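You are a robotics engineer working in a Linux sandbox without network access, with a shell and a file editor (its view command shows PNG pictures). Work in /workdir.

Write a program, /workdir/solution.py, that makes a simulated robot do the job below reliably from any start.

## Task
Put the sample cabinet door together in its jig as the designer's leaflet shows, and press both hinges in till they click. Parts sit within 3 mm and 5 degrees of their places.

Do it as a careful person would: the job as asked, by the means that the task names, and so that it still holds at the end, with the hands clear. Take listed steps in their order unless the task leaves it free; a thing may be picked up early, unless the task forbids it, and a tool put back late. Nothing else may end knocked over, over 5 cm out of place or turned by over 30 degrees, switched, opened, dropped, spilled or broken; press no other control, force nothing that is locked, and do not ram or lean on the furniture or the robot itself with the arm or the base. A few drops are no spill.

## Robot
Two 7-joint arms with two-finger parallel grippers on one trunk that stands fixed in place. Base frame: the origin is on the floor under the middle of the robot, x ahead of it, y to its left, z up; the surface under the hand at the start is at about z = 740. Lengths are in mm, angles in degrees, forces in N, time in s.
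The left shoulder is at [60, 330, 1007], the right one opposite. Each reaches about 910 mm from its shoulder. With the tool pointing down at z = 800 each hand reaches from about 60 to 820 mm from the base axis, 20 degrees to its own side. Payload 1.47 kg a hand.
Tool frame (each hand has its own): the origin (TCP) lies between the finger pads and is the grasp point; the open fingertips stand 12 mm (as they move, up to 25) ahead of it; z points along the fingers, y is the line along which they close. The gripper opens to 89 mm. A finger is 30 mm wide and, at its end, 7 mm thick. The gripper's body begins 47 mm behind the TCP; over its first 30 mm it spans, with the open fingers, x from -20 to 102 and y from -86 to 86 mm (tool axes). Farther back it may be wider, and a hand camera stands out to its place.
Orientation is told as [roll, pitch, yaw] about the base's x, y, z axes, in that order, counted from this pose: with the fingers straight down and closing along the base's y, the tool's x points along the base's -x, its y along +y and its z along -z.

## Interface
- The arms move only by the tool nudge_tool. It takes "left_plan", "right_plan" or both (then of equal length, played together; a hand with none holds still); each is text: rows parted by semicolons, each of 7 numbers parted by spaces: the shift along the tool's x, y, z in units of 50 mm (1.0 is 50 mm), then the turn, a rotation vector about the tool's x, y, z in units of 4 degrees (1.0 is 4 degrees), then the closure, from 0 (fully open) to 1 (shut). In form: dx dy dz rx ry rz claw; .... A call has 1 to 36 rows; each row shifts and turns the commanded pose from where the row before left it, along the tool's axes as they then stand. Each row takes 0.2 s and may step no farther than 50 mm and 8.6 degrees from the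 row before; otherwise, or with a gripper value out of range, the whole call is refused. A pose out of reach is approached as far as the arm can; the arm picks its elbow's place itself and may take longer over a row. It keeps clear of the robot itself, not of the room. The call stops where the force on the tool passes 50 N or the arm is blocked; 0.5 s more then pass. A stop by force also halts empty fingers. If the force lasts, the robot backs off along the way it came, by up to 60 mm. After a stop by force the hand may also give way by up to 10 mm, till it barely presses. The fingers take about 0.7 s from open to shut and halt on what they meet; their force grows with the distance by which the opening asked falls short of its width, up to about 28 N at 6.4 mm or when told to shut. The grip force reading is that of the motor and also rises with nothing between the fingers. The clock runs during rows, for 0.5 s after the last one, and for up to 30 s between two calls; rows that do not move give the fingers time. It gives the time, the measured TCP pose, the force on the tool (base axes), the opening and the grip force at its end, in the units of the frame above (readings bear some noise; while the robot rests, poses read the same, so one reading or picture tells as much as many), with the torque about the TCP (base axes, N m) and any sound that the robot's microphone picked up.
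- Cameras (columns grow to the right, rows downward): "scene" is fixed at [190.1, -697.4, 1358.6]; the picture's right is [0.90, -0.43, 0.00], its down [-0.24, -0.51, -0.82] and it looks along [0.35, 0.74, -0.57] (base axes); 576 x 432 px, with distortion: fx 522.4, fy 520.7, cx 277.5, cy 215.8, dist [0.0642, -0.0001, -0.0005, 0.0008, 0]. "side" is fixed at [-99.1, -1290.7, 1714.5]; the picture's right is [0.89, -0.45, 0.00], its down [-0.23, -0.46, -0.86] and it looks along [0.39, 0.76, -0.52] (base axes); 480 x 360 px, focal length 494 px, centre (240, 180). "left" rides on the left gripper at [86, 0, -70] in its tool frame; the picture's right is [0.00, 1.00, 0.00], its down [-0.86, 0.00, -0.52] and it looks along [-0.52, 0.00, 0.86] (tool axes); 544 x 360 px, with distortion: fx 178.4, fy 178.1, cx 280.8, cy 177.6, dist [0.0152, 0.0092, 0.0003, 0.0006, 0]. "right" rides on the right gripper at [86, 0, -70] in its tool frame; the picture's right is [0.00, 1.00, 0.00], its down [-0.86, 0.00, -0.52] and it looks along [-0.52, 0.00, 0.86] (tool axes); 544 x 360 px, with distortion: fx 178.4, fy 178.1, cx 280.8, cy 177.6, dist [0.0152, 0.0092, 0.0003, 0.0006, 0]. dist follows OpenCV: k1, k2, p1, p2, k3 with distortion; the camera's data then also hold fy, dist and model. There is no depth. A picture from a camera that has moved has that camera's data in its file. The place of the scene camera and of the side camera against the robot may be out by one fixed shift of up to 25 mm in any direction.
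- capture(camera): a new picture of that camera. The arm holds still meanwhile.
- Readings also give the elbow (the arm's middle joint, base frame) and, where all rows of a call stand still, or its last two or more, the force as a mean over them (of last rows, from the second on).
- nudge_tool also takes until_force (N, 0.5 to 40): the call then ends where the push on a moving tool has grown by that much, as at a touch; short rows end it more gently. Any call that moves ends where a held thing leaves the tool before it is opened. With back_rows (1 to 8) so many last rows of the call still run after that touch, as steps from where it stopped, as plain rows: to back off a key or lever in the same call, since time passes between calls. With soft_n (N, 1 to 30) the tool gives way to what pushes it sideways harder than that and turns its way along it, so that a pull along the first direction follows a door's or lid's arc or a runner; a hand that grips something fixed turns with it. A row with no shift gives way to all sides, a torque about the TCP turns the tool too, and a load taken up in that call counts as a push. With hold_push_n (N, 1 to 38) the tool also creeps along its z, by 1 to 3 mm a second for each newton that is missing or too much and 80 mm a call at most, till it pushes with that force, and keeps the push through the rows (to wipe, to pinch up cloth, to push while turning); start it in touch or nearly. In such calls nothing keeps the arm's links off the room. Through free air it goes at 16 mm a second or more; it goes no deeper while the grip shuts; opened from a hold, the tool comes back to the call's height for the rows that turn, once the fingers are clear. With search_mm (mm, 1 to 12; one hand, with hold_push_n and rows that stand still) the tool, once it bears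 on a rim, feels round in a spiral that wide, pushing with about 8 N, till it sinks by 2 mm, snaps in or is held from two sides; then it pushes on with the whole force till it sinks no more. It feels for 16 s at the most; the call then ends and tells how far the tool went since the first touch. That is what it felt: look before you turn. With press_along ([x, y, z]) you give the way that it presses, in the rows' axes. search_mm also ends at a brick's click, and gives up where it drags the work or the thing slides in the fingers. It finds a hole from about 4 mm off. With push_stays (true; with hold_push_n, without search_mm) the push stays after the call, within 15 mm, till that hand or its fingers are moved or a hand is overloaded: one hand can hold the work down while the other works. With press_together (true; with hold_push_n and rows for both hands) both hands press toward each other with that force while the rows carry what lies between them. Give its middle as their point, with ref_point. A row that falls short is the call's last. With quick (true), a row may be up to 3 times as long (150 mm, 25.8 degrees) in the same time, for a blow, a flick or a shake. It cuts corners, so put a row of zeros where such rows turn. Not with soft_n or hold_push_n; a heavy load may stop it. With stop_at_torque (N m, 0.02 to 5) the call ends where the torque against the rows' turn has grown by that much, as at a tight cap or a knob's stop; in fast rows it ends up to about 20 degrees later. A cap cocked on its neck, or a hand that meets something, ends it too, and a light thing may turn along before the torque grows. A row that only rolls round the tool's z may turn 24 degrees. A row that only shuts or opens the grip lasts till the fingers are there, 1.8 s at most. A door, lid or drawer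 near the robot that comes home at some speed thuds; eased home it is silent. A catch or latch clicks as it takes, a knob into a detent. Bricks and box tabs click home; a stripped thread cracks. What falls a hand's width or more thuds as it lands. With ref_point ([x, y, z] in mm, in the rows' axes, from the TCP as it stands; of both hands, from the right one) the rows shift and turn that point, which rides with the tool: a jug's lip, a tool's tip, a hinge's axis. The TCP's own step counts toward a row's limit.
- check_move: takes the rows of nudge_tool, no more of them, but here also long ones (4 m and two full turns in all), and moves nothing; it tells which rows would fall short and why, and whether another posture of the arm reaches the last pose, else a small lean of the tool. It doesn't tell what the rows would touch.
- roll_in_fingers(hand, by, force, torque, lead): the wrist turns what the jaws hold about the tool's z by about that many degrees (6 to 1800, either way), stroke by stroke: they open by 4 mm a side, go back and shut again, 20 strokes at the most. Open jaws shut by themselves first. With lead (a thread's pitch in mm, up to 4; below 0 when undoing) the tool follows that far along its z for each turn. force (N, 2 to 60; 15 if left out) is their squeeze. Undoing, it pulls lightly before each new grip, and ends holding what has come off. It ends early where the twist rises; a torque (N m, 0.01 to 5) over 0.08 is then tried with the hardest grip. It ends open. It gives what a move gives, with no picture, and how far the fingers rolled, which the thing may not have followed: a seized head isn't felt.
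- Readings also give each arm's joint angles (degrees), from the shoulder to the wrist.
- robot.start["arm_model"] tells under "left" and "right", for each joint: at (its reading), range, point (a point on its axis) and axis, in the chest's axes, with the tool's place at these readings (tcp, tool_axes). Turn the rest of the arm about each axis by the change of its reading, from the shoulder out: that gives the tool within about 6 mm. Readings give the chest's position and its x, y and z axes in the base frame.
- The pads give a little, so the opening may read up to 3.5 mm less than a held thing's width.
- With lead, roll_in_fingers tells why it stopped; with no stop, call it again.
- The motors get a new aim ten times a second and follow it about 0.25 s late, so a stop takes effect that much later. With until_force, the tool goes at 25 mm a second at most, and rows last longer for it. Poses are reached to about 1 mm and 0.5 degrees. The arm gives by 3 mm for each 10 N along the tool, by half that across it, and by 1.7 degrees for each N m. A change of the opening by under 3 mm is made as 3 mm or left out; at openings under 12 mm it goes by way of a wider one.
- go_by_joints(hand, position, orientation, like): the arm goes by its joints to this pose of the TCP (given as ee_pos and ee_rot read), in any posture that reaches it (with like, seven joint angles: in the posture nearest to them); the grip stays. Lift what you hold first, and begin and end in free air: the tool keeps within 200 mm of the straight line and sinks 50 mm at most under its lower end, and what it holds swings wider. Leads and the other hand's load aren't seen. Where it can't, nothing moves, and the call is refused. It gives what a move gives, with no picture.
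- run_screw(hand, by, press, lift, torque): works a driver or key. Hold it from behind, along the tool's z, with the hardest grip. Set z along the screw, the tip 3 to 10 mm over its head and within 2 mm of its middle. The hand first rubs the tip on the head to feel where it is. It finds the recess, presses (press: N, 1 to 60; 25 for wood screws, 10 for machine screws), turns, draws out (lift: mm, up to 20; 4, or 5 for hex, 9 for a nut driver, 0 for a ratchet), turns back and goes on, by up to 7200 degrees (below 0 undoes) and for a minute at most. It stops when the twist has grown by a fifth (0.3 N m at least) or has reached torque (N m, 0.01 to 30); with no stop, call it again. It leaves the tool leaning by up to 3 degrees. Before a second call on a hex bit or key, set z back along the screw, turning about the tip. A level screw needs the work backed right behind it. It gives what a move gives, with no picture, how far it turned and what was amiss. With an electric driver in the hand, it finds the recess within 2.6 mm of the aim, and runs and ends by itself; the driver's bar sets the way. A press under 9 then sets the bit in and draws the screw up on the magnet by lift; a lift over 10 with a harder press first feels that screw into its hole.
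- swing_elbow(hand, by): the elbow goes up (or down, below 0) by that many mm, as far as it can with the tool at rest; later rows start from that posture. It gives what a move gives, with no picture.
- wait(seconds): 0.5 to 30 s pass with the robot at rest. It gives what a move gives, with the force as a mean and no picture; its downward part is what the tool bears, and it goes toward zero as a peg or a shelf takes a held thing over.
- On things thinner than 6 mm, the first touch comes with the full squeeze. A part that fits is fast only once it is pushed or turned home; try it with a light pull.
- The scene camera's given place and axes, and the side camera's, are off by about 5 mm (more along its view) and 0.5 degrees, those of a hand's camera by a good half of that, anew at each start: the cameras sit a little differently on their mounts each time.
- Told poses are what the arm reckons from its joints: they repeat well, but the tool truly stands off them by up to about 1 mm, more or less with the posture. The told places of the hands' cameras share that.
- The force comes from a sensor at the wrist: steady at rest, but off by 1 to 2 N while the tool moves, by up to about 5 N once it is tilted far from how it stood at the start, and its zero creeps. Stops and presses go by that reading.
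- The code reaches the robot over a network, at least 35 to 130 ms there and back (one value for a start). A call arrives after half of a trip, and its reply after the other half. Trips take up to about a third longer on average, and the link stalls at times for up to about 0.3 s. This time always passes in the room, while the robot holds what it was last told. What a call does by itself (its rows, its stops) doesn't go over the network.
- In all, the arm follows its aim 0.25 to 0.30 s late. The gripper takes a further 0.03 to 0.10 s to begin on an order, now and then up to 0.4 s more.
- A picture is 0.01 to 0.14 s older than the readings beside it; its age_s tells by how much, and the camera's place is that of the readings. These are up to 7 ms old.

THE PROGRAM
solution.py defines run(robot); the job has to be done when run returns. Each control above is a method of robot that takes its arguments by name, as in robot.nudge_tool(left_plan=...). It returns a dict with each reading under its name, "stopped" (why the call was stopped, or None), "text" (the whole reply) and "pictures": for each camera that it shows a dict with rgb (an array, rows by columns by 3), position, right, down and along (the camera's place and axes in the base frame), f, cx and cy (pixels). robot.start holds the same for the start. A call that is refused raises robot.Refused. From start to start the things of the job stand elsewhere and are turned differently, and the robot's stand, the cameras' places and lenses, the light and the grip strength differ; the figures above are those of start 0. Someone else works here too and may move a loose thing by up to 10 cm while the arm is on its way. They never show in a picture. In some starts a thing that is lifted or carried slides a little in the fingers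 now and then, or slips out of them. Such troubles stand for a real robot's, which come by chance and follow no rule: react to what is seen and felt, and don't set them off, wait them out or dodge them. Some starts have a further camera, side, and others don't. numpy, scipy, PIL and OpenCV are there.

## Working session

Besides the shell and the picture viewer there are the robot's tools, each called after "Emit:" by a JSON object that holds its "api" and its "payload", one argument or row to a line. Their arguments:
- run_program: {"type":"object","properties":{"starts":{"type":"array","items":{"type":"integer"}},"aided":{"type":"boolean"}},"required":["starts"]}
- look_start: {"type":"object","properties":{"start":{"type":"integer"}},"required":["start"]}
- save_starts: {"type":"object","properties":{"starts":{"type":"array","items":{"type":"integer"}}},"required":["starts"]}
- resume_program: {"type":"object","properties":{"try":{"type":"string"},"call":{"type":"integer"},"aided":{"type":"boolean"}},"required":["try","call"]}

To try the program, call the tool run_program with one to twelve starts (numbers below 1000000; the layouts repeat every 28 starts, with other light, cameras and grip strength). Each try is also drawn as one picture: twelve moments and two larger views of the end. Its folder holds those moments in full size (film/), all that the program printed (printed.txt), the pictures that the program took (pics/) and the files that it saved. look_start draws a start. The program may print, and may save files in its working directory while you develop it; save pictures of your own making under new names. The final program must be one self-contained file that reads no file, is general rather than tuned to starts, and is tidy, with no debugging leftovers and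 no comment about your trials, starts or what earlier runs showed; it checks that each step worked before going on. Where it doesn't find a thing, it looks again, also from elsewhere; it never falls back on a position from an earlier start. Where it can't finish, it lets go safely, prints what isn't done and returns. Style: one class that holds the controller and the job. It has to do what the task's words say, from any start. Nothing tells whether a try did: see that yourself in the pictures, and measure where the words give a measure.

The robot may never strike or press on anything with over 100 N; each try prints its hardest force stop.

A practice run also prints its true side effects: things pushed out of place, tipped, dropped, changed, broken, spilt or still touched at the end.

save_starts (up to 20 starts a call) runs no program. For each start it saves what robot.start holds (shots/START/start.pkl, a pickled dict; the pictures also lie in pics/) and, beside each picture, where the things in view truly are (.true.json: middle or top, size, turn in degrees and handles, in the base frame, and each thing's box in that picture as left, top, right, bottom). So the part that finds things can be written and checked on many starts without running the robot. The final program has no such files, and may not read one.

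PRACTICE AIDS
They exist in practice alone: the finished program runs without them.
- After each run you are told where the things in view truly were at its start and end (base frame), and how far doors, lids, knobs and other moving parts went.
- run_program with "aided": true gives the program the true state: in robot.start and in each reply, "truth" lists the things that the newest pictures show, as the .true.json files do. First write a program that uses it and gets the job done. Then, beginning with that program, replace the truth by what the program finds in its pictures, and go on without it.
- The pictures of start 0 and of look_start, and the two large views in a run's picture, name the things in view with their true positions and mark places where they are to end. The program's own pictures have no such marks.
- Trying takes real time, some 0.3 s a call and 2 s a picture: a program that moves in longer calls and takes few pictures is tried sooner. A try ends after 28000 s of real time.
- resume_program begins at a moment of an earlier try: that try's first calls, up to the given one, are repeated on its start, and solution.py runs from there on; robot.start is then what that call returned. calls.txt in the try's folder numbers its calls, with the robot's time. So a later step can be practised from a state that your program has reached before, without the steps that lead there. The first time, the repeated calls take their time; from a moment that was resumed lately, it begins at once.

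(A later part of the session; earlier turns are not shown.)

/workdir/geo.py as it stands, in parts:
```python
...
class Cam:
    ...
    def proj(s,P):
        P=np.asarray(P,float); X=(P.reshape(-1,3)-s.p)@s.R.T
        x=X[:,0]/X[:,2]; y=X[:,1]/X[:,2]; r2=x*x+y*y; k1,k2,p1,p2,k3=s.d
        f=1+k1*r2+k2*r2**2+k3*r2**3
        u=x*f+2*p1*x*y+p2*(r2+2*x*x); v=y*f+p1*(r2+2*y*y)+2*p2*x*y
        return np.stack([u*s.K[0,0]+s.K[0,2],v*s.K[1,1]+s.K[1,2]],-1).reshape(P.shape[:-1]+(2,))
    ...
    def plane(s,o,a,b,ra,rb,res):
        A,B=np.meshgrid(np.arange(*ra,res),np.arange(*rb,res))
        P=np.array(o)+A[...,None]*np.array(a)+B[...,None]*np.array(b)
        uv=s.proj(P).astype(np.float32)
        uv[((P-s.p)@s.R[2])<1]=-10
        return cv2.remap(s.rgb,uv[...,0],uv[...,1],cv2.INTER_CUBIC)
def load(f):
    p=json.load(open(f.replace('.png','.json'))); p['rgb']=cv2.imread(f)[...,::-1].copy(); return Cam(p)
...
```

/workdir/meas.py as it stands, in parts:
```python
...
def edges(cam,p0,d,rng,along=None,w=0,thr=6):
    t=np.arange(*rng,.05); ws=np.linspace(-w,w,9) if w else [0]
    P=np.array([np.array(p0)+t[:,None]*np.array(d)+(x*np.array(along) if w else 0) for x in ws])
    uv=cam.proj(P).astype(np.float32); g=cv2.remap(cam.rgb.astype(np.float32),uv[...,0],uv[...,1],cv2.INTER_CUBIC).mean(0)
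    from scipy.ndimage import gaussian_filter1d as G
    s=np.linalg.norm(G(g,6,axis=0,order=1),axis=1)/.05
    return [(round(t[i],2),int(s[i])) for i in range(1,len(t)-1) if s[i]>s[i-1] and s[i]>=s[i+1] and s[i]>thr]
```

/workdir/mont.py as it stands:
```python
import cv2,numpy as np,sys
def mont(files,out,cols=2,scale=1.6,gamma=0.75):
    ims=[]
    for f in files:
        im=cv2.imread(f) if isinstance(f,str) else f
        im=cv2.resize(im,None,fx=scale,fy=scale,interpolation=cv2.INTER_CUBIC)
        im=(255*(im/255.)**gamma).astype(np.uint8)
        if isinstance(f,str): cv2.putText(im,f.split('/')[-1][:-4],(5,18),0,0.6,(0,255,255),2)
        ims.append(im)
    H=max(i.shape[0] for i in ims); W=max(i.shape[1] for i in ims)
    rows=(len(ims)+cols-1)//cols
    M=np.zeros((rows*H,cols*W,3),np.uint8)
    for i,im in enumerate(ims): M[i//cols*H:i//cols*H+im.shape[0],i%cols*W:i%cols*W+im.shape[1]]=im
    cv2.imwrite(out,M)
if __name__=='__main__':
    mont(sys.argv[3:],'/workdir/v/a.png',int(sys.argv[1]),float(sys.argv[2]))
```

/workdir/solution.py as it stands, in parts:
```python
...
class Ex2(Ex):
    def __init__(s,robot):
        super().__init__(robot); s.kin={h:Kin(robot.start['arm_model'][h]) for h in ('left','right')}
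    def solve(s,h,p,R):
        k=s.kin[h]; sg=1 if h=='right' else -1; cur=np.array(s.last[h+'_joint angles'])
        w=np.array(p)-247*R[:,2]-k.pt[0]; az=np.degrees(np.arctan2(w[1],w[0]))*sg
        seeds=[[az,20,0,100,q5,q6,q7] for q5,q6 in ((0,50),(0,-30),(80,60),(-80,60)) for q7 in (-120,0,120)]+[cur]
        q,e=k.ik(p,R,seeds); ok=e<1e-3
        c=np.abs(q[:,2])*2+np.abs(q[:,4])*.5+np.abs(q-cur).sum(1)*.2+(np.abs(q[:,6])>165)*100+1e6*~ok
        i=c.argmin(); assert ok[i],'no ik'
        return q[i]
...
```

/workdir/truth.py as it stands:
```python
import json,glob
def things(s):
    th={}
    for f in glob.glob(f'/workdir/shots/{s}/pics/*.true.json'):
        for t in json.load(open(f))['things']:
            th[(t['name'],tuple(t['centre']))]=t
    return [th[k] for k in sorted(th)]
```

View /workdir/v/a.png

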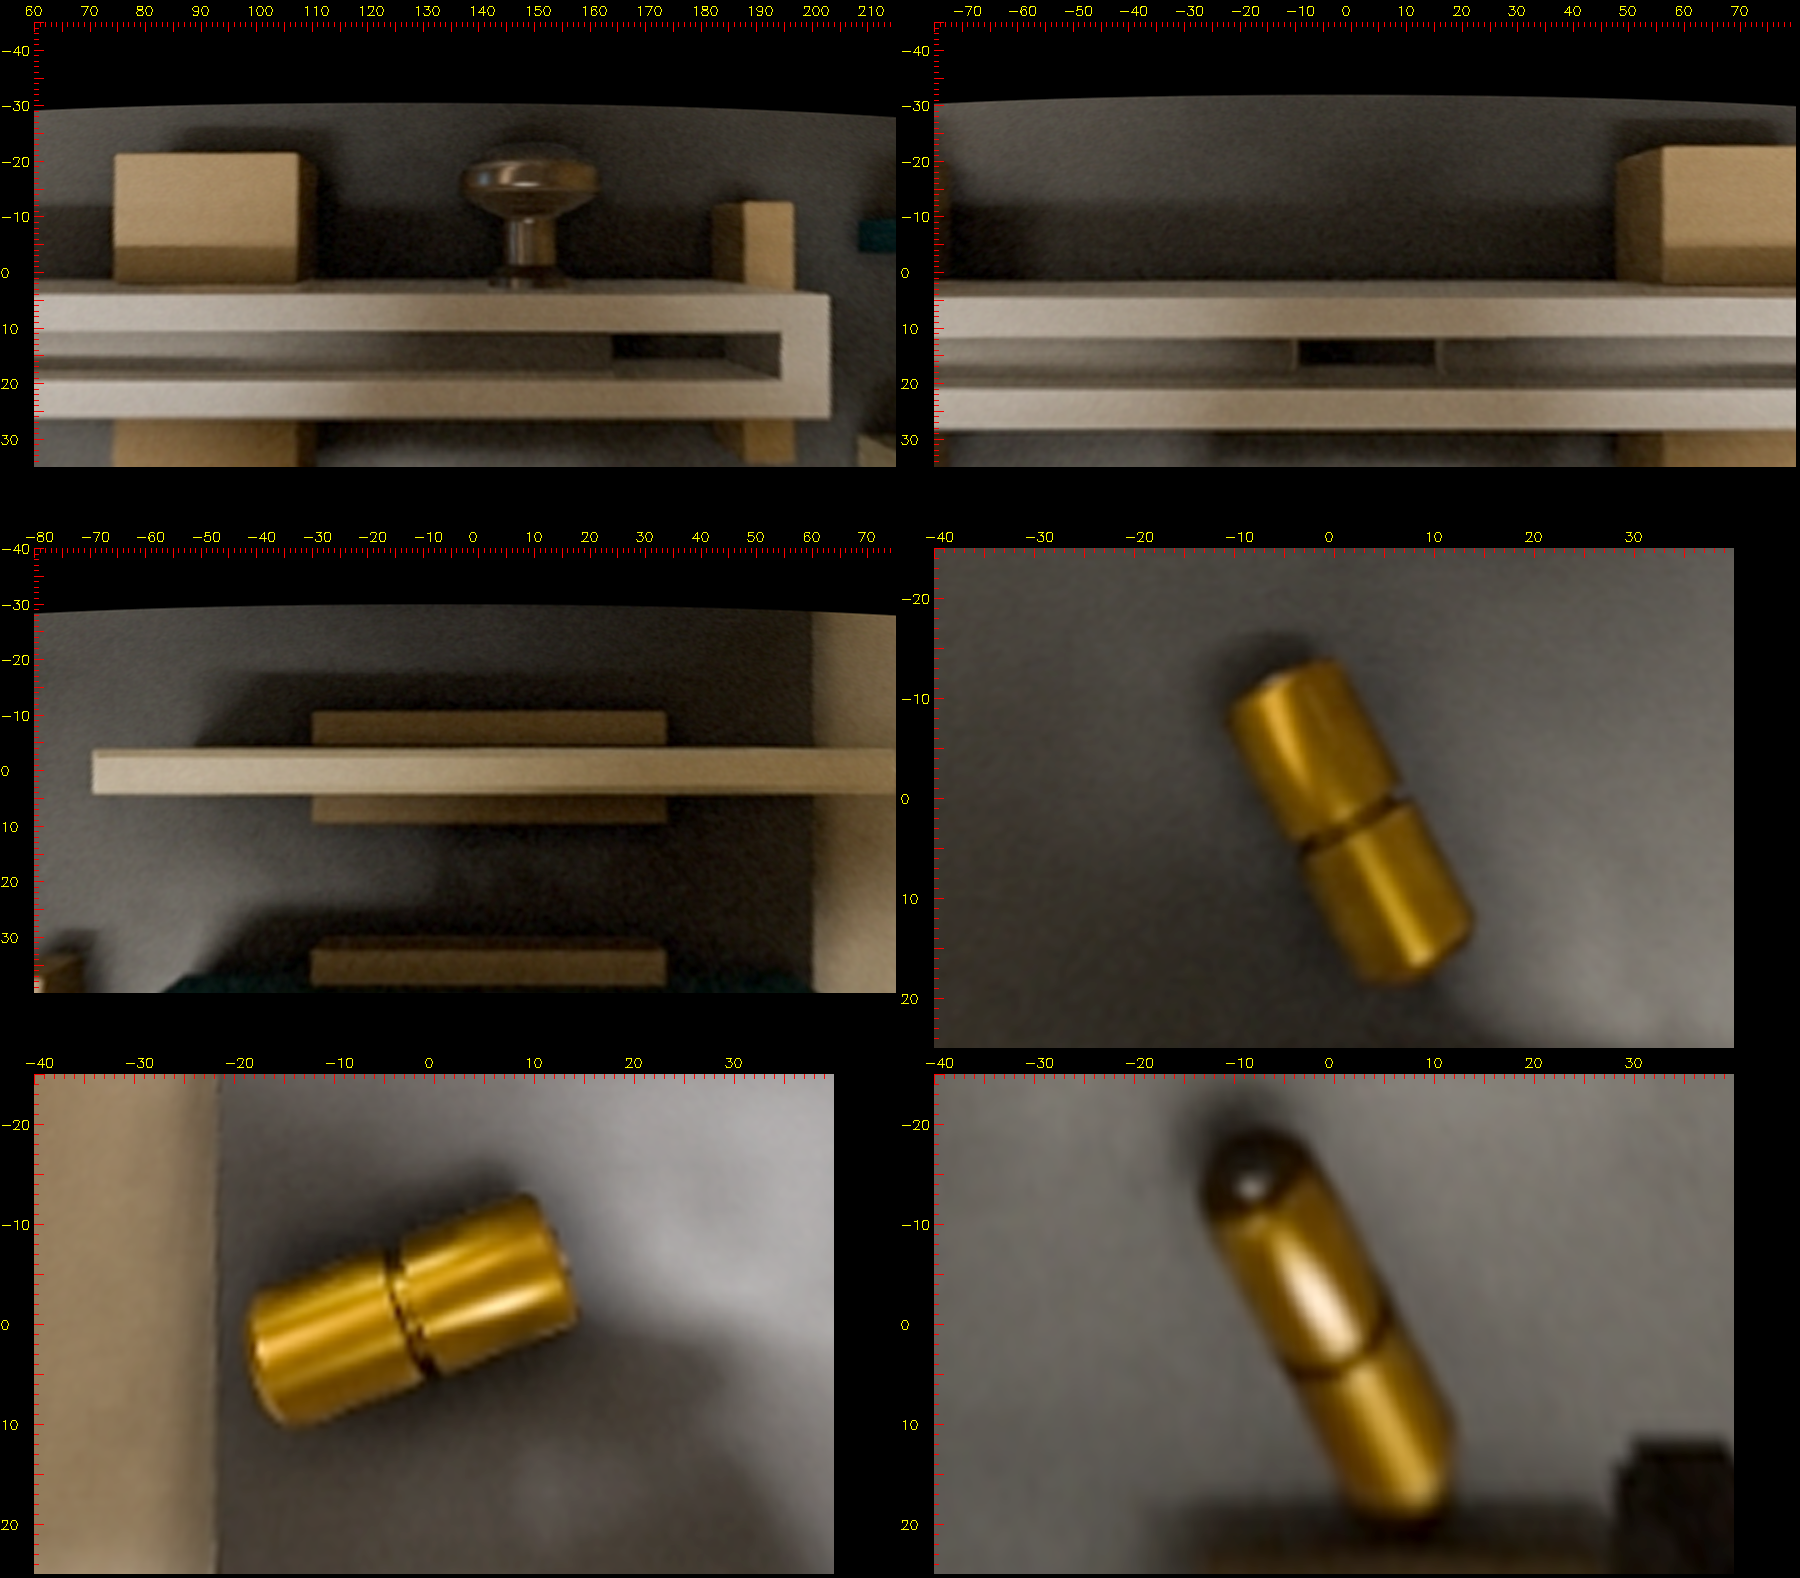

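```bash
cd /workdir; mkdir -p src
cat > src/a_const.py <<'E'
"""Assembles the sample cabinet door in its jig and presses both hinges in.

Lengths are in mm. A pose is a 4x4 matrix. A box is a pose whose axes are scaled to its half
sizes, so a pose times a stack of boxes moves them. The jig's frame has its origin on the board
under the middle of the knob stile, x away from the robot and y toward the knob.
"""
import itertools
from types import SimpleNamespace

import cv2
import numpy as np
from scipy.spatial.transform import Rotation

HANDS = ("left", "right")
X, Y, Z = np.eye(3)
TOOL_DOWN = np.diag([-1.0, 1.0, -1.0])
E
cat > src/b_geom.py <<'E'


# ------------------------------------------------------------------------------------ geometry

def pose(position=(0, 0, 0), rotation=None):
    result = np.eye(4)
    result[:3, 3] = position
    if rotation is not None:
        result[:3, :3] = rotation
    return result


def shift(x=0.0, y=0.0, z=0.0):
    return pose((x, y, z))


def turn(axis, degrees):
    return pose(rotation=Rotation.from_rotvec(np.multiply(axis, degrees), degrees=True).as_matrix())


def inverse(frame):
    return np.linalg.inv(frame)


def apply(frame, points):
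    """Points moved by one pose, or by each of a stack of poses."""
    points = np.asarray(points, float)
    origin = frame[..., :3, 3] if points.ndim == 1 else frame[..., None, :3, 3]
    return points @ np.swapaxes(frame[..., :3, :3], -1, -2) + origin


def unit(vector):
    vector = np.asarray(vector, float)
    return vector / np.linalg.norm(vector, axis=-1, keepdims=True).clip(1e-9)


def twisted(frame, twist):
    """The pose shifted along, and turned (radians) about, its own axes."""
    return frame @ pose(twist[:3], Rotation.from_rotvec(twist[3:]).as_matrix())


def twist_between(start, end):
    step = inverse(start) @ end
    return np.r_[step[:3, 3], Rotation.from_matrix(step[:3, :3]).as_rotvec()]


def apart(first, second):
    """Distance and angle (degrees) between two poses."""
    twist = twist_between(first, second)
    return np.linalg.norm(twist[:3]), np.degrees(np.linalg.norm(twist[3:]))


def box(x, y, z):
    """A box from its ranges along the axes; a single number is a range either side of zero."""
    spans = np.array([(-span, span) if np.isscalar(span) else span for span in (x, y, z)], float)
    return pose(spans.mean(1), np.diag(np.abs(spans[:, 1] - spans[:, 0]) / 2))


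def box_parts(boxes):
    half = np.linalg.norm(boxes[..., :3, :3], axis=-2)
    return boxes[..., :3, 3], boxes[..., :3, :3] / half[..., None, :], half


def box_skin(boxes, spacing):
    """Points that cover the faces of the boxes."""
    points = []
    for solid in boxes:
        half = box_parts(solid)[2]
        ticks = [np.linspace(-1, 1, int(np.ceil(2 * h / spacing)) + 1) for h in half]
        grid = np.stack(np.meshgrid(*ticks), -1).reshape(-1, 3)
        points.append(apply(solid, grid[np.abs(grid).max(1) == 1]))
    return np.concatenate(points)


def box_distance(points, boxes, limit):
    """Each point's signed distance to the nearest box, told no farther than the limit."""
    flat = np.ascontiguousarray(points.reshape(-1, 3).T, np.float32)
    nearest = np.full(flat.shape[1], limit, np.float32)
    low, high = flat.min(1), flat.max(1)
    for centre, axes, half in zip(*box_parts(boxes)):
        extent = np.abs(axes) @ half + limit
        if (centre - extent > high).any() or (centre + extent < low).any():
            continue
        near = np.flatnonzero(flat[2] < np.float32(centre[2] + extent[2]))
        for axis in (1, 0):
            near = near[np.abs(flat[axis, near] - np.float32(centre[axis])) < extent[axis]]
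        over = np.abs(axes.T @ (flat[:, near] - centre[:, None])) - half[:, None]
        distance = np.linalg.norm(over.clip(0), axis=0) + over.max(0, initial=-np.inf).clip(max=0)
        nearest[near] = np.minimum(nearest[near], distance)
    return nearest.reshape(points.shape[:-1])


def hidden(eye, points, boxes, grow=0.0):
    """Which points the boxes hide from the eye."""
    if not len(boxes) or not len(points):
        return np.zeros(len(points), bool)
    centre, axes, half = box_parts(boxes)
    start = np.einsum("bi,bij->bj", eye - centre, axes)[:, :, None]
    way = np.swapaxes(axes, 1, 2) @ (points - eye).T
    way[np.abs(way) < 1e-9] = 1e-9
    middle, spread = -start / way, (half + grow)[:, :, None] / np.abs(way)
    enter, leave = (middle - spread).max(1), (middle + spread).min(1)
    return ((enter < leave) & (enter < 1) & (enter > 0)).any(0)


def box_edges(solid, top_only=False):
    corners = np.array(list(itertools.product((-1, 1), repeat=3)))
    pairs = [(a, b) for a, b in itertools.combinations(corners, 2)
             if (a != b).sum() == 1 and (not top_only or a[2] == b[2] == 1)]
    return apply(solid, np.reshape(pairs, (-1, 3))).reshape(-1, 2, 3)


def edge_samples(edges, spacing):
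    """Points along the edges, clear of their ends, with the edges' directions."""
    points, tangents = [], []
    for start, end in edges:
        count = max(1, round(np.linalg.norm(end - start) / spacing))
        points.append(start + ((np.arange(count) + 1) / (count + 1))[:, None] * (end - start))
        tangents.append(np.tile(unit(end - start), (count, 1)))
    return np.concatenate(points), np.concatenate(tangents)
E
cat > src/c_arm.py <<'E'


# ------------------------------------------------------------------------------------- the arms

# Balls that fill the links of the upright right arm: joints before the link, middle from the
# shoulder, radius. The left arm is its mirror image.
LINK_BALLS = np.array([
    (0, 0, 0, -200, 62), (0, 0, 0, -100, 55), (1, 0, 0, 0, 58), (2, 0, 70, 0, 52),
    (2, 0, 70, 90, 50), (2, 0, 10, 140, 52), (3, 0, 0, 200, 52), (3, 45, 55, 250, 48),
    (3, 52, 55, 293, 48), (4, 52, -10, 293, 48), (4, 52, -78, 293, 46), (4, 15, -78, 345, 44),
    (4, -25, -70, 400, 46), (4, -25, 0, 415, 50), (5, -25, 0, 490, 47), (5, -25, -45, 545, 40),
    (5, -25, -58, 590, 36), (5, -25, -55, 635, 42), (6, -25, 5, 635, 46), (6, -65, 0, 635, 46),
    (6, -101, 0, 625, 47), (6, -101, 0, 680, 44), (7, -101, 0, 720, 48)], float)
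ARM_REACH = 649.0
WRIST_LENGTH, WRIST_OFFSET = 247.0, 76.0
FULL_OPENING = 88.8


def fingertip(opening):
    """How far the fingertips stand ahead of the TCP."""
    return np.sqrt(55.0 ** 2 - (opening / 2 - 9) ** 2) - 29.9


def gripper_boxes(opening):
    """The gripper in its tool frame: the two pads first, the camera last."""
    gap, tip = opening / 2, fingertip(opening)
    fingers = [((-15, 15), (gap, gap + 7), (tip - 38, tip)),
               ((-12, 12), (gap + 5, gap + 9.5), (tip - 38, tip - 9)),
               ((-15, 15), (gap - 1, gap + 21), (tip - 62, tip - 36)),
               ((-9, 9), (gap + 10, gap + 40), (-90, tip - 50))]
    solids = [box(x, np.multiply(side, y), z) for x, y, z in fingers for side in (-1, 1)]
    return np.array(solids + [
        box(21, 50, (-80, -47)), box(31, 50, (-115, -80)), box(38, 48, (-150, -115)),
        box((-60, -30), 16, (-135, -82)), box((30, 85), 7, (-140, -85)),
        box((73, 110), 16, (-100, -58))])


def arm_model(told, chest, mirrored):
    axes = unit(told["axis"])
    cross = np.swapaxes(np.cross(axes[:, None], np.eye(3)), 1, 2)
    left, _, right = np.linalg.svd(np.transpose(told["tool_axes"]))
    arm = SimpleNamespace(
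        at=np.array(told["at"]), range=np.array(told["range"]), axes=axes, cross=cross,
        points=np.add(told["point"], chest), tool=pose(np.add(told["tcp"], chest), left @ right),
        sign=-1.0 if mirrored else 1.0, ball_links=LINK_BALLS[:, 0].astype(int))
    upright = link_frames(arm, np.zeros((1, 7)))[0, arm.ball_links]
    middles = arm.points[0] + LINK_BALLS[:, 1:4] * (1, arm.sign, 1)
    arm.balls = np.einsum("bij,bj->bi", inverse(upright), np.c_[middles, np.ones(len(middles))])
    return arm


def link_frames(arm, joints):
    """For each posture, how the base and each of the seven links has moved from the told one."""
    angles = np.radians(joints - arm.at)[..., None, None]
    rotations = (np.eye(3) + np.sin(angles) * arm.cross
                 + (1 - np.cos(angles)) * (arm.cross @ arm.cross))
    frames = np.tile(np.eye(4), (len(joints), 8, 1, 1))
    frames[:, 1:, :3, :3] = rotations
    frames[:, 1:, :3, 3] = arm.points - np.einsum("njab,jb->nja", rotations, arm.points)
    for link in range(2, 8):
        frames[:, link] = frames[:, link - 1] @ frames[:, link]
    return frames


def tool_poses(arm, joints):
    return link_frames(arm, joints)[:, 7] @ arm.tool


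def link_balls(arm, joints):
    frames = link_frames(arm, joints)[:, arm.ball_links, :3]
    return np.einsum("nbij,bj->nbi", frames, arm.balls)


def tool_and_jacobian(arm, joints):
    """The tool's poses and their Jacobians, with 300 mm counted as one radian."""
    frames = link_frames(arm, joints)
    tool = frames[:, 7] @ arm.tool
    axes = np.einsum("njab,jb->nja", frames[:, :7, :3, :3], arm.axes)
    points = np.einsum("njab,jb->nja", frames[:, :7, :3, :3], arm.points) + frames[:, :7, :3, 3]
    linear = np.cross(axes, tool[:, None, :3, 3] - points) / 300
    return tool, np.swapaxes(np.concatenate([linear, axes], 2), 1, 2)


def solve_joints(arm, targets, seeds, rounds=45):
    """Damped least squares from each seed to its target: the postures, and which arrived."""
    joints = np.array(seeds, float)
    arrived = np.zeros(len(joints), bool)
    for _ in range(rounds):
        busy = np.flatnonzero(~arrived)
        if not len(busy):
            break
        tool, jacobian = tool_and_jacobian(arm, joints[busy])
        goal = targets[busy]
        error = np.c_[(goal[:, :3, 3] - tool[:, :3, 3]) / 300, Rotation.from_matrix(
            goal[:, :3, :3] @ np.swapaxes(tool[:, :3, :3], 1, 2)).as_rotvec()]
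        arrived[busy] = np.linalg.norm(error, axis=1) < 1e-3
        transposed = np.swapaxes(jacobian, 1, 2)
        step = (transposed @ np.linalg.solve(jacobian @ transposed + 1e-3 * np.eye(6),
                                             error[..., None]))[..., 0]
        step *= np.minimum(1, 0.4 / np.abs(step).max(1, keepdims=True).clip(1e-9))
        joints[busy] = np.clip(joints[busy] + np.degrees(step),
                               arm.range[:, 0] + 6, arm.range[:, 1] - 6)
    return joints, arrived


def within_reach(arm, targets):
    """A quick test: whether the wrist could lie within the arm's length of the shoulder."""
    along = targets[:, :3, 2]
    offset = targets[:, :3, 3] - WRIST_LENGTH * along - arm.points[0]
    ahead = np.einsum("ni,ni->n", offset, along)
    aside = np.linalg.norm(offset - ahead[:, None] * along, axis=1)
    return np.hypot(ahead, aside - WRIST_OFFSET) < ARM_REACH - 4


def posture_seeds(arm, targets):
    """Elbow-up postures to start from, several for each target."""
    wrist = targets[:, :3, 3] - WRIST_LENGTH * targets[:, :3, 2] - arm.points[0]
    heading = arm.sign * np.degrees(np.arctan2(wrist[:, 1], wrist[:, 0]))
    shapes = np.array([(-0.7 * elbow, 25, elbow, 100, roll, bend, 0) for elbow in (0, -35, 35)
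                       for roll, bend in ((0, 60), (0, -35), (105, 70), (-105, 70))], float)
    seeds = np.tile(shapes, (len(targets), 1, 1))
    seeds[..., 0] += heading[:, None]
    tools = tool_poses(arm, seeds.reshape(-1, 7)).reshape(len(targets), -1, 4, 4)
    left = np.swapaxes(tools[..., :3, :3], -1, -2) @ targets[:, None, :3, :3]
    roll = np.arctan2(left[..., 1, 0] - left[..., 0, 1], left[..., 0, 0] + left[..., 1, 1])
    seeds[..., 6] = np.clip(arm.sign * np.degrees(roll), -160, 160)
    return seeds


def posture_cost(arm, joints):
    """Small for postures far from the joints' ends and from singularities, elbow up."""
    spare = np.minimum(joints - arm.range[:, 0], arm.range[:, 1] - joints)
    weakest = np.linalg.svd(tool_and_jacobian(arm, joints)[1], compute_uv=False)[:, -1]
    return ((((28 - spare).clip(0) / 12) ** 2).sum(1) + ((0.2 - weakest).clip(0) / 0.08) ** 2
            + (joints[:, 2] / 50) ** 2)
E
cat > build.sh <<'E'
#!/bin/bash
# usage: build.sh [devtail.py ...]
cd /workdir; cat src/*.py > solution.py
for f in "$@"; do cat $f >> solution.py; done
python3 -m py_compile solution.py && wc -l solution.py
E
chmod +x build.sh
cat > t1.py <<'E'
import glob,pickle,time
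for f in sorted(glob.glob('src/*.py')): exec(open(f).read())
np.set_printoptions(suppress=True,precision=2,linewidth=150)
d=pickle.load(open('shots/0/start.pkl','rb'))
rng=np.random.default_rng(0)
for h in HANDS:
    arm=arm_model(d['arm_model'][h],d['chest position'],h=='left')
    T=np.array([shift(rng.uniform(400,750),arm.sign*rng.uniform(-400,100),rng.uniform(780,950))@turn(Z,rng.uniform(-90,90))@turn(Y,-rng.uniform(0,90))@turn(Z,rng.uniform(-180,180))@pose(rotation=TOOL_DOWN) for i in range(100)])
    t=time.time(); S=posture_seeds(arm,T); q,ok=solve_joints(arm,np.repeat(T,S.shape[1],0),S.reshape(-1,7)); c=np.where(ok,posture_cost(arm,q),np.inf).reshape(100,-1)
    print(time.time()-t,within_reach(arm,T).sum(),ok.reshape(100,-1).any(1).sum(),ok.reshape(100,-1).mean(0),np.sort(c.min(1))[::10])
    w=np.linalg.svd(tool_and_jacobian(arm,q[ok])[1],compute_uv=False)[:,-1]; print(np.percentile(w,[5,25,50,75,95]))
from geo import *
from mont import mont
ims=[]
for s,c in ((3,'side'),(0,'scene'),(0,'side'),(18,'scene')):
    e=pickle.load(open(f'shots/{s}/start.pkl','rb')); cam=Cam(e['pictures'][c]); k=1.5; im=cv2.resize(cam.rgb[...,::-1],None,fx=k,fy=k,interpolation=cv2.INTER_CUBIC)
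    for h in HANDS:
        arm=arm_model(e['arm_model'][h],e['chest position'],h=='left'); q=np.array([e[h+'_joint angles']])
        B=link_balls(arm,q)[0]
        for b,r in zip(B,LINK_BALLS[:,4]):
            z=(b-cam.p)@cam.R[2]; u=cam.proj(b)
            if z>50 and abs(u).max()<2000: cv2.circle(im,((u+.5)*k).astype(int),int(r/z*cam.K[0,0]*k),(0,0,255),1)
        for b in tool_poses(arm,q)[0]@gripper_boxes(88.8):
            for ed in box_edges(b):
                u=((cam.proj(ed)+.5)*k).astype(int); cv2.line(im,u[0],u[1],(0,255,0),1)
    ims.append(im)
mont(ims,'v/a.png',2,1,0.8)
E
python3 t1.py
```

```text
0.10195136070251465 94 93 [0.82 0.79 0.69 0.71 0.84 0.78 0.76 0.72 0.81 0.75 0.64 0.76] [0.   0.   0.   0.   0.01 0.02 0.03 0.08 0.26 1.59]
[0.12 0.23 0.31 0.36 0.42]
0.08787894248962402 94 94 [0.86 0.73 0.67 0.75 0.84 0.8  0.72 0.75 0.83 0.67 0.68 0.8 ] [0.   0.   0.   0.   0.   0.01 0.02 0.03 0.19 1.47]
[0.16 0.25 0.32 0.36 0.42]
```

View /workdir/v/a.png

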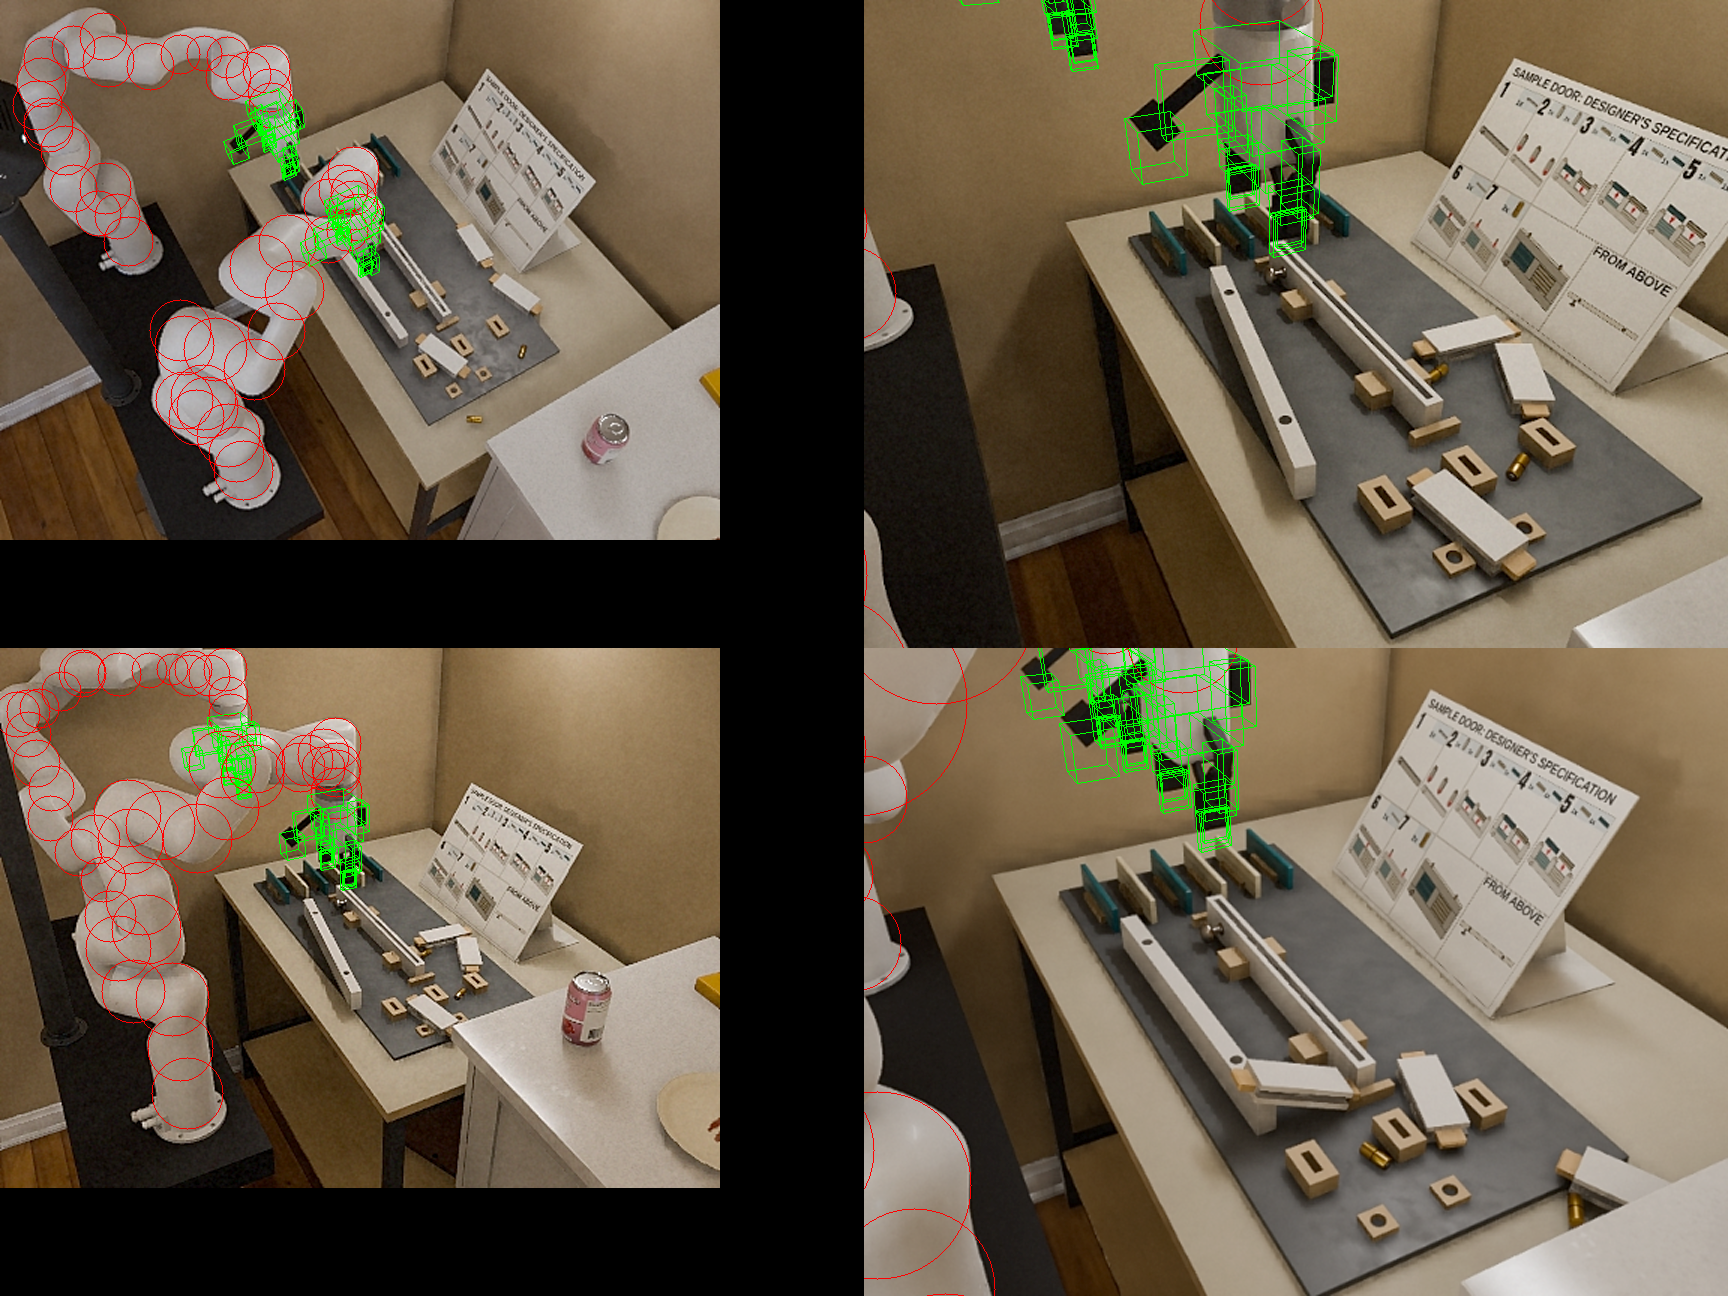

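```bash
cd /workdir; cat > src/d_vision.py <<'E'


# --------------------------------------------------------------------------------------- seeing

CAMERA_MOUNT = pose((86, 0, -70), np.transpose([(0, 1, 0), (-0.855, 0, -0.5186), (-0.5186, 0, 0.855)]))


def make_view(picture, hand, gripper):
    """A hand camera's picture, with the boxes of the gripper that stands in it."""
    left, _, right = np.linalg.svd(np.transpose([picture[k] for k in ("right", "down", "along")]))
    image = np.asarray(picture["rgb"], np.float32)
    camera = pose(picture["position"], left @ right)
    return SimpleNamespace(
        hand=hand, image=image * np.float32(200 / np.percentile(image.max(2), 97)),
        told=camera, camera=camera, gripper=gripper,
        focal=np.array([picture["f"], picture.get("fy", picture["f"])]),
        centre=np.array([picture["cx"], picture["cy"]]),
        distortion=np.array(picture.get("dist", np.zeros(5)), float))


def project(view, points):
    """The pixels of points; those behind or far beside the camera fall outside the picture."""
    local = (points - view.camera[:3, 3]) @ view.camera[:3, :3]
    depth = local[..., 2].clip(1e-3)
    x, y = (local[..., 0] / depth).clip(-3, 3), (local[..., 1] / depth).clip(-3, 3)
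    k1, k2, p1, p2, k3 = view.distortion
    square = x * x + y * y
    radial = 1 + square * (k1 + square * (k2 + square * k3))
    return view.centre + view.focal * np.stack([
        x * radial + 2 * p1 * x * y + p2 * (square + 2 * x * x),
        y * radial + 2 * p2 * x * y + p1 * (square + 2 * y * y)], -1)


def undistort(view, pixels):
    """Pixels as points on the plane one unit ahead of the camera."""
    matrix = np.array([(view.focal[0], 0, view.centre[0]), (0, view.focal[1], view.centre[1]), Z])
    pixels = np.asarray(pixels, float).reshape(-1, 1, 2)
    return cv2.undistortPoints(pixels, matrix, view.distortion).reshape(-1, 2)


def rays(view, pixels):
    flat = undistort(view, pixels)
    return unit(np.c_[flat, np.ones(len(flat))] @ view.camera[:3, :3].T)


def colours(view, pixels):
    grid = np.asarray(pixels, np.float32).reshape(len(pixels), -1, 2)
    values = cv2.remap(view.image, grid, None, cv2.INTER_CUBIC, borderMode=cv2.BORDER_REPLICATE)
    return values.reshape(pixels.shape[:-1] + (3,))


def visible(view, points, solids):
    """Which points the picture shows, with the solids and the gripper in the way."""
    pixels = project(view, points)
    seen = ((pixels > 3) & (pixels < np.array(view.image.shape[1::-1]) - 4)).all(1)
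    eye = view.camera[:3, 3]
    seen[seen] = ~hidden(eye, points[seen], view.gripper, grow=1.0)
    seen[seen] = ~hidden(eye, points[seen], solids, grow=-0.25)
    return seen


def edge_matches(view, points, tangents, reach):
    """Searches the picture across each model edge, up to reach pixels either way.

    Gives the pixels that each point moves across its edge per mm along the base's axes, and the
    offsets and weights of the three strongest edges found there.
    """
    pixels = project(view, points[:, None] + np.r_[np.zeros((1, 3)), np.eye(3) * 0.1])
    slopes = (pixels[:, 1:] - pixels[:, :1]) / 0.1
    along = unit(np.einsum("ni,nij->nj", tangents, slopes))
    across = along[:, ::-1] * (1, -1)
    steps = np.arange(-reach - 1.5, reach + 1.51, 0.5)
    strips = colours(view, pixels[:, 0, None, None] + steps[:, None] * across[:, None, None]
                     + np.array([-1.5, 0, 1.5])[:, None, None] * along[:, None, None])
    profile = strips.mean(1)
    rise = (profile[:, 4:] + profile[:, 3:-1] - profile[:, 1:-3] - profile[:, :-4]) / 3
    slant = np.linalg.norm(strips[:, 2, 2:-2] - strips[:, 0, 2:-2], axis=-1) / 3
    strength = np.linalg.norm(rise, axis=-1)
    before, middle, after = strength[:, :-2], strength[:, 1:-1], strength[:, 2:]
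    peaks = np.where((middle > before) & (middle >= after), middle - 1.5 * slant[:, 1:-1], 0)
    offsets = steps[3:-3] + 0.25 * (before - after) / np.minimum(before - 2 * middle + after, -1e-6)
    best = np.argsort(-peaks, axis=1)[:, :3]
    peaks = (np.take_along_axis(peaks, best, 1) - 2).clip(0)
    offsets = np.where(peaks > 0, np.take_along_axis(offsets, best, 1), 99)
    return np.einsum("nij,nj->ni", slopes, across), offsets, peaks / (peaks + 10)


def twist_slopes(frame, points, slopes):
    """How the edge offsets change with a twist of the frame that carries the points."""
    moment = np.cross(points - frame[:3, 3], slopes)
    return np.c_[slopes @ frame[:3, :3], moment @ frame[:3, :3]]


def robust_step(design, offsets, weights, spread, prior_step, prior_sigma):
    """The change that lays most model edges on picture edges, narrowing in from the spread."""
    step = np.zeros(design.shape[1])
    for sigma in spread * np.array([1, 1, 0.7, 0.5, 0.5]):
        misses = offsets - (design @ step)[:, None]
        belief = weights * np.exp(-0.5 * (misses / sigma) ** 2)
        belief *= weights / (belief.sum(1, keepdims=True) + 0.1) / (1 + sigma ** 2)
        information = design.T @ (design * belief.sum(1)[:, None]) + np.diag(prior_sigma ** -2.0)
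        pull = design.T @ (belief * misses).sum(1) + (prior_step - step) / prior_sigma ** 2
        step += np.linalg.solve(information, pull)
    return step


def shape_matches(view, shape, frame, solids, reach):
    """The shape's edge points that the view shows, and their matches in it."""
    points, tangents = shape.outline(apply(inverse(frame), view.camera[:3, 3]))
    points, tangents = apply(frame, points), tangents @ frame[:3, :3].T
    seen = visible(view, points, np.concatenate([solids, frame @ shape.screens]))
    if seen.sum() < 3:
        return np.zeros((0, 3)), np.zeros((0, 3)), np.zeros((0, 3)), np.zeros((0, 3))
    return (points[seen], *edge_matches(view, points[seen], tangents[seen], reach))


def fit_pose(views, shape, frame, solids, slack=(20, 20), reaches=(8, 4, 2, 2)):
    """Lays the shape on the pictures' edges. Slack is how far (mm, degrees) it may be off."""
    start = frame
    sigma = np.r_[np.broadcast_to(slack[0], 3), np.radians(np.broadcast_to(slack[1], 3))]
    for reach in reaches:
        matches = [shape_matches(view, shape, frame, solids, reach) for view in views]
        points, slopes, offsets, weights = map(np.concatenate, zip(*matches))
        frame = twisted(frame, robust_step(twist_slopes(frame, points, slopes), offsets, weights,
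                                           reach / 2, twist_between(frame, start), sigma))
    return frame


def support(views, shape, frame, solids, tolerance=1.0):
    """The share of the shape's visible edge points that lie on edges, and their number."""
    matches = [shape_matches(view, shape, frame, solids, 2) for view in views]
    _, _, offsets, weights = map(np.concatenate, zip(*matches))
    hits = ((np.abs(offsets) < tolerance) * (2 * weights).clip(0, 1)).max(1, initial=0)
    return hits.sum() / max(len(hits), 20), len(hits)


def calibrate(views, shape, frame, solids, reaches):
    """Fits a fixed shape together with the way each hand's camera sits on its mount."""
    corrections = {hand: np.eye(4) for hand in HANDS}
    start = frame
    sigma = np.r_[[20, 20, 5], np.radians([0.1, 0.1, 3]), np.tile([3] * 3 + [0.006] * 3, 2)]
    for reach in reaches:
        rows = []
        for view in views:
            view.camera = view.told @ corrections[view.hand]
            points, slopes, offsets, weights = shape_matches(view, shape, frame, solids, reach)
            mount = -twist_slopes(view.camera, points, slopes)
            rows.append((np.hstack([twist_slopes(frame, points, slopes)]
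                                   + [mount * (hand == view.hand) for hand in HANDS]),
                         offsets, weights))
        back = [twist_between(frame, start)] + [
            twist_between(corrections[hand], np.eye(4)) for hand in HANDS]
        step = robust_step(*map(np.concatenate, zip(*rows)), reach / 2, np.concatenate(back), sigma)
        frame = twisted(frame, step[:6])
        for hand, twist in zip(HANDS, step[6:].reshape(2, 6)):
            corrections[hand] = twisted(corrections[hand], twist)
    for view in views:
        view.camera = view.told @ corrections[view.hand]
    return frame, corrections


def plan_view(view, frame, x_range, y_range, step):
    """The picture laid on the frame's xy plane, rows along x, and where it covers that plane."""
    x, y = np.meshgrid(np.arange(*x_range, step), np.arange(*y_range, step), indexing="ij")
    points = apply(frame, np.stack([x, y, np.zeros(x.shape)], -1).reshape(-1, 3))
    image = colours(view, project(view, points).reshape(x.shape + (2,)))
    return image, visible(view, points, NO_BOXES).reshape(x.shape)
E
cat > src/e_shapes.py <<'E'


# ------------------------------------------------------------------------------------- the kit

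NO_BOXES = np.zeros((0, 4, 4))
TABLE_HEIGHT, BOARD_THICKNESS = 740.0, 9.0
BOARD = box((-170, 190), 390, (-BOARD_THICKNESS, 0))
STILE_HEIGHT = 45.0
RACK_PLACES = -130.0 + 54 * np.arange(6)
RACK_MIDDLE = 310.0


def make_shape(solids, edges, spacing):
    """A part: its boxes, the points on them for clearance tests, and the edges to fit."""
    solids = np.array(solids)
    samples = edge_samples(np.concatenate(edges), spacing)
    return SimpleNamespace(solids=solids, screens=solids, outline=lambda eye: samples)


JIG_BLOCKS = np.array(
    [box(np.multiply(side, (11.5, 42)), np.multiply(end, (70, 110)), (0, 24))
     for side in (-1, 1) for end in (-1, 1)]
    + [box(30, np.multiply(end, (200.5, 211)), (0, 14)) for end in (-1, 1)]
    + [shift(x, -270) @ box(17, 27, (0, 20)) for x in (-105, -15, 85)]
    + [shift(x, -350) @ box(15, 15, (0, 8)) for x in (-100, -35)])
RACKS = np.array([shift(x, RACK_MIDDLE) @ box(12, 40, (0, 14)) for x in RACK_PLACES])
KNOB = box((-41, -11), (135, 165), (7, 37))
KNOB_STILE_BODY = box(11, 200, (0, STILE_HEIGHT))
KNOB_STILE = make_shape([KNOB_STILE_BODY], [
    box_edges(KNOB_STILE_BODY, True), box_edges(box(4.5, 191.5, (0, STILE_HEIGHT)), True)], 5)
JIG = make_shape([KNOB_STILE_BODY, KNOB, *JIG_BLOCKS], [
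    box_edges(solid, True) for solid in (KNOB_STILE_BODY, BOARD, *JIG_BLOCKS)], 6)
ROOM = np.array([
    BOARD, box((-247, 450), 500, (-700, -BOARD_THICKNESS)), box(1500, (505, 700), 1500),
    box((455, 700), 1500, 1500), box((-135, 700), (-1200, -508), (-700, 170)),
    box((-40, 700), (-1200, -570), (170, 300))])
TRUNK = np.array([box((-200, 175), 460, (600, 742)), box((-120, -10), 50, (742, 1800))])
E
cat > src/f_find.py <<'E'


# ------------------------------------------------------------------------------- finding things

def find_board(views):
    """The jig's rough pose from the dark board on the light table, and how well it matched."""
    step, x_range, y_range = 4.0, (100, 1100), (-700, 700)
    total = count = 0
    for view in views:
        image, seen = plan_view(view, shift(z=TABLE_HEIGHT + BOARD_THICKNESS), x_range, y_range, step)
        image = image.clip(1)
        warmth = np.log(image[..., 0] / image[..., 2])
        total = total + seen * (image[..., 0] / 200 + 1.5 * warmth.clip(-0.2, 0.6))
        count = count + seen
    plan = (total / np.maximum(count, 1)).astype(np.float32)
    plan[count == 0] = np.median(plan[count > 0])
    grid = np.stack(np.meshgrid(np.arange(-70, 71), np.arange(-120, 121), 0, indexing="ij"), -1)
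    best = (-np.inf, None)
    for yaw in range(-20, 21, 2):
        local = apply(turn(Z, -yaw), grid.reshape(-1, 3) * step) - BOARD[:3, 3]
        beyond = (np.abs(local[:, :2]) - box_parts(BOARD)[2][:2]).max(1).reshape(grid.shape[:2])
        pattern = (np.sign(beyond) * (np.abs(beyond) < 30)).astype(np.float32)
        pattern -= (pattern != 0) * pattern.sum() / np.count_nonzero(pattern)
        _, score, _, (column, row) = cv2.minMaxLoc(cv2.matchTemplate(plan, pattern, cv2.TM_CCORR))
        found = shift(x_range[0] + (row + 70) * step, y_range[0] + (column + 120) * step,
                      TABLE_HEIGHT + BOARD_THICKNESS) @ turn(Z, yaw)
        best = max(best, (score / np.count_nonzero(pattern), found), key=lambda pair: pair[0])
    return best[1], best[0]
E
cat > t1.py <<'E'
import glob,pickle,time
for f in sorted(glob.glob('src/*.py')): exec(open(f).read())
from truth import things
np.set_printoptions(suppress=True,precision=2,linewidth=150)
for s in range(28):
    d=pickle.load(open(f'shots/{s}/start.pkl','rb'))
    V=[make_view(d['pictures'][h],h,pose(d[h+'_ee_pos'],TOOL_DOWN)@gripper_boxes(88.8)[:-2]) for h in HANDS]
    t=time.time(); J,sc=find_board(V)
    k=[x for x in things(s) if x['name']=='knob stile'][0]['centre']
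    T=shift(k[0]+15,k[1],749); J2=fit_pose(V,JIG,J,NO_BOXES,((20,20,5),(.2,.2,3)),(4,3,2))
    print(s,round(sc,2),twist_between(T,J)[[0,1,5]],twist_between(T,J2)[[0,1,2,5]]*[1,1,1,57],np.round(support(V,JIG,J2,NO_BOXES),2),round(time.time()-t,1))
E
python3 t1.py
```

```text
0 0.25 [1. 4. 0.] [ 2.16  2.49 -3.01 -0.53] [   0.65 1396.  ] 0.2
1 0.24 [-3.  0.  0.] [-3.46 -2.47  0.73 -0.22] [   0.58 1259.  ] 0.2
2 0.29 [-3.  2.  0.] [-2.53 -1.83 -2.08 -0.21] [   0.61 1319.  ] 0.2
3 0.3 [-7. -2.  0.] [-6.49 -1.99  1.9  -0.07] [   0.59 1327.  ] 0.1
4 0.27 [-3.  0.  0.] [-2.32  0.73 -6.39  0.15] [   0.61 1442.  ] 0.2
5 0.23 [-1.  0.  0.] [-0.29 -1.85 -3.55 -0.1 ] [   0.64 1404.  ] 0.2
6 0.24 [-1.  0.  0.] [-3.46  0.42  4.15  0.02] [   0.6 1339. ] 0.1
7 0.28 [3. 0. 0.] [-0.1  -0.54  4.28  0.35] [   0.66 1249.  ] 0.2
8 0.27 [ 1. -2.  0.] [-2.34 -1.7   2.45  0.39] [   0.61 1356.  ] 0.2
9 0.26 [-3. -2.  0.] [-6.42  0.93  4.35  0.08] [   0.66 1304.  ] 0.1
10 0.27 [ 1. -2.  0.] [ 0.41 -1.61  4.77  0.19] [  0.54 969.  ] 0.1
11 0.26 [1. 2. 0.] [ 0.55  0.02  1.03 -0.47] [   0.65 1341.  ] 0.2
12 0.23 [-1.    0.   -0.03] [-4.55 -3.3   5.24 -0.14] [   0.53 1228.  ] 0.2
13 0.27 [-3.  0.  0.] [-3.55 -7.24  1.24  0.32] [   0.54 1340.  ] 0.1
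14 0.27 [-7.  2.  0.] [-1.62 -3.03 -4.28  0.36] [   0.66 1363.  ] 0.2
15 0.24 [-3. -2.  0.] [-4.57  1.57  0.13 -0.25] [   0.51 1130.  ] 0.1
16 0.27 [1. 2. 0.] [ 1.1  -1.42 -0.5   0.06] [   0.65 1269.  ] 0.2
17 0.2 [-1.   36.   -0.03] [-5.99 41.66  3.69 -0.28] [   0.47 1247.  ] 0.2
18 0.29 [-7.  4.  0.] [-5.26  1.04  0.94  0.11] [   0.69 1233.  ] 0.1
19 0.21 [-5. -4.  0.] [-2.22 -3.77  1.48  0.31] [   0.56 1284.  ] 0.2
20 0.23 [-3.  0.  0.] [-2.19 -7.02 -4.45  0.47] [   0.68 1398.  ] 0.2
21 0.31 [-7.  2.  0.] [-9.23 -0.6   4.36  0.37] [   0.65 1364.  ] 0.1
22 0.31 [-7. -2.  0.] [-8.27 -3.69  3.3   0.15] [   0.56 1314.  ] 0.1
23 0.29 [-7.  0.  0.] [-4.77 -2.1  -1.19  0.05] [   0.7 1382. ] 0.2
24 0.24 [-3.  4.  0.] [-3.8  -0.05  1.51  0.34] [   0.72 1375.  ] 0.2
25 0.27 [-3.  2.  0.] [ 0.28 -1.95 -2.62  0.41] [   0.64 1395.  ] 0.2
26 0.3 [-5.  2.  0.] [-0.77 -0.57 -3.95  0.16] [   0.68 1408.  ] 0.2
27 0.25 [-7.  2.  0.] [-4.33 -0.76 -1.12 -0.1 ] [   0.69 1390.  ] 0.2
```

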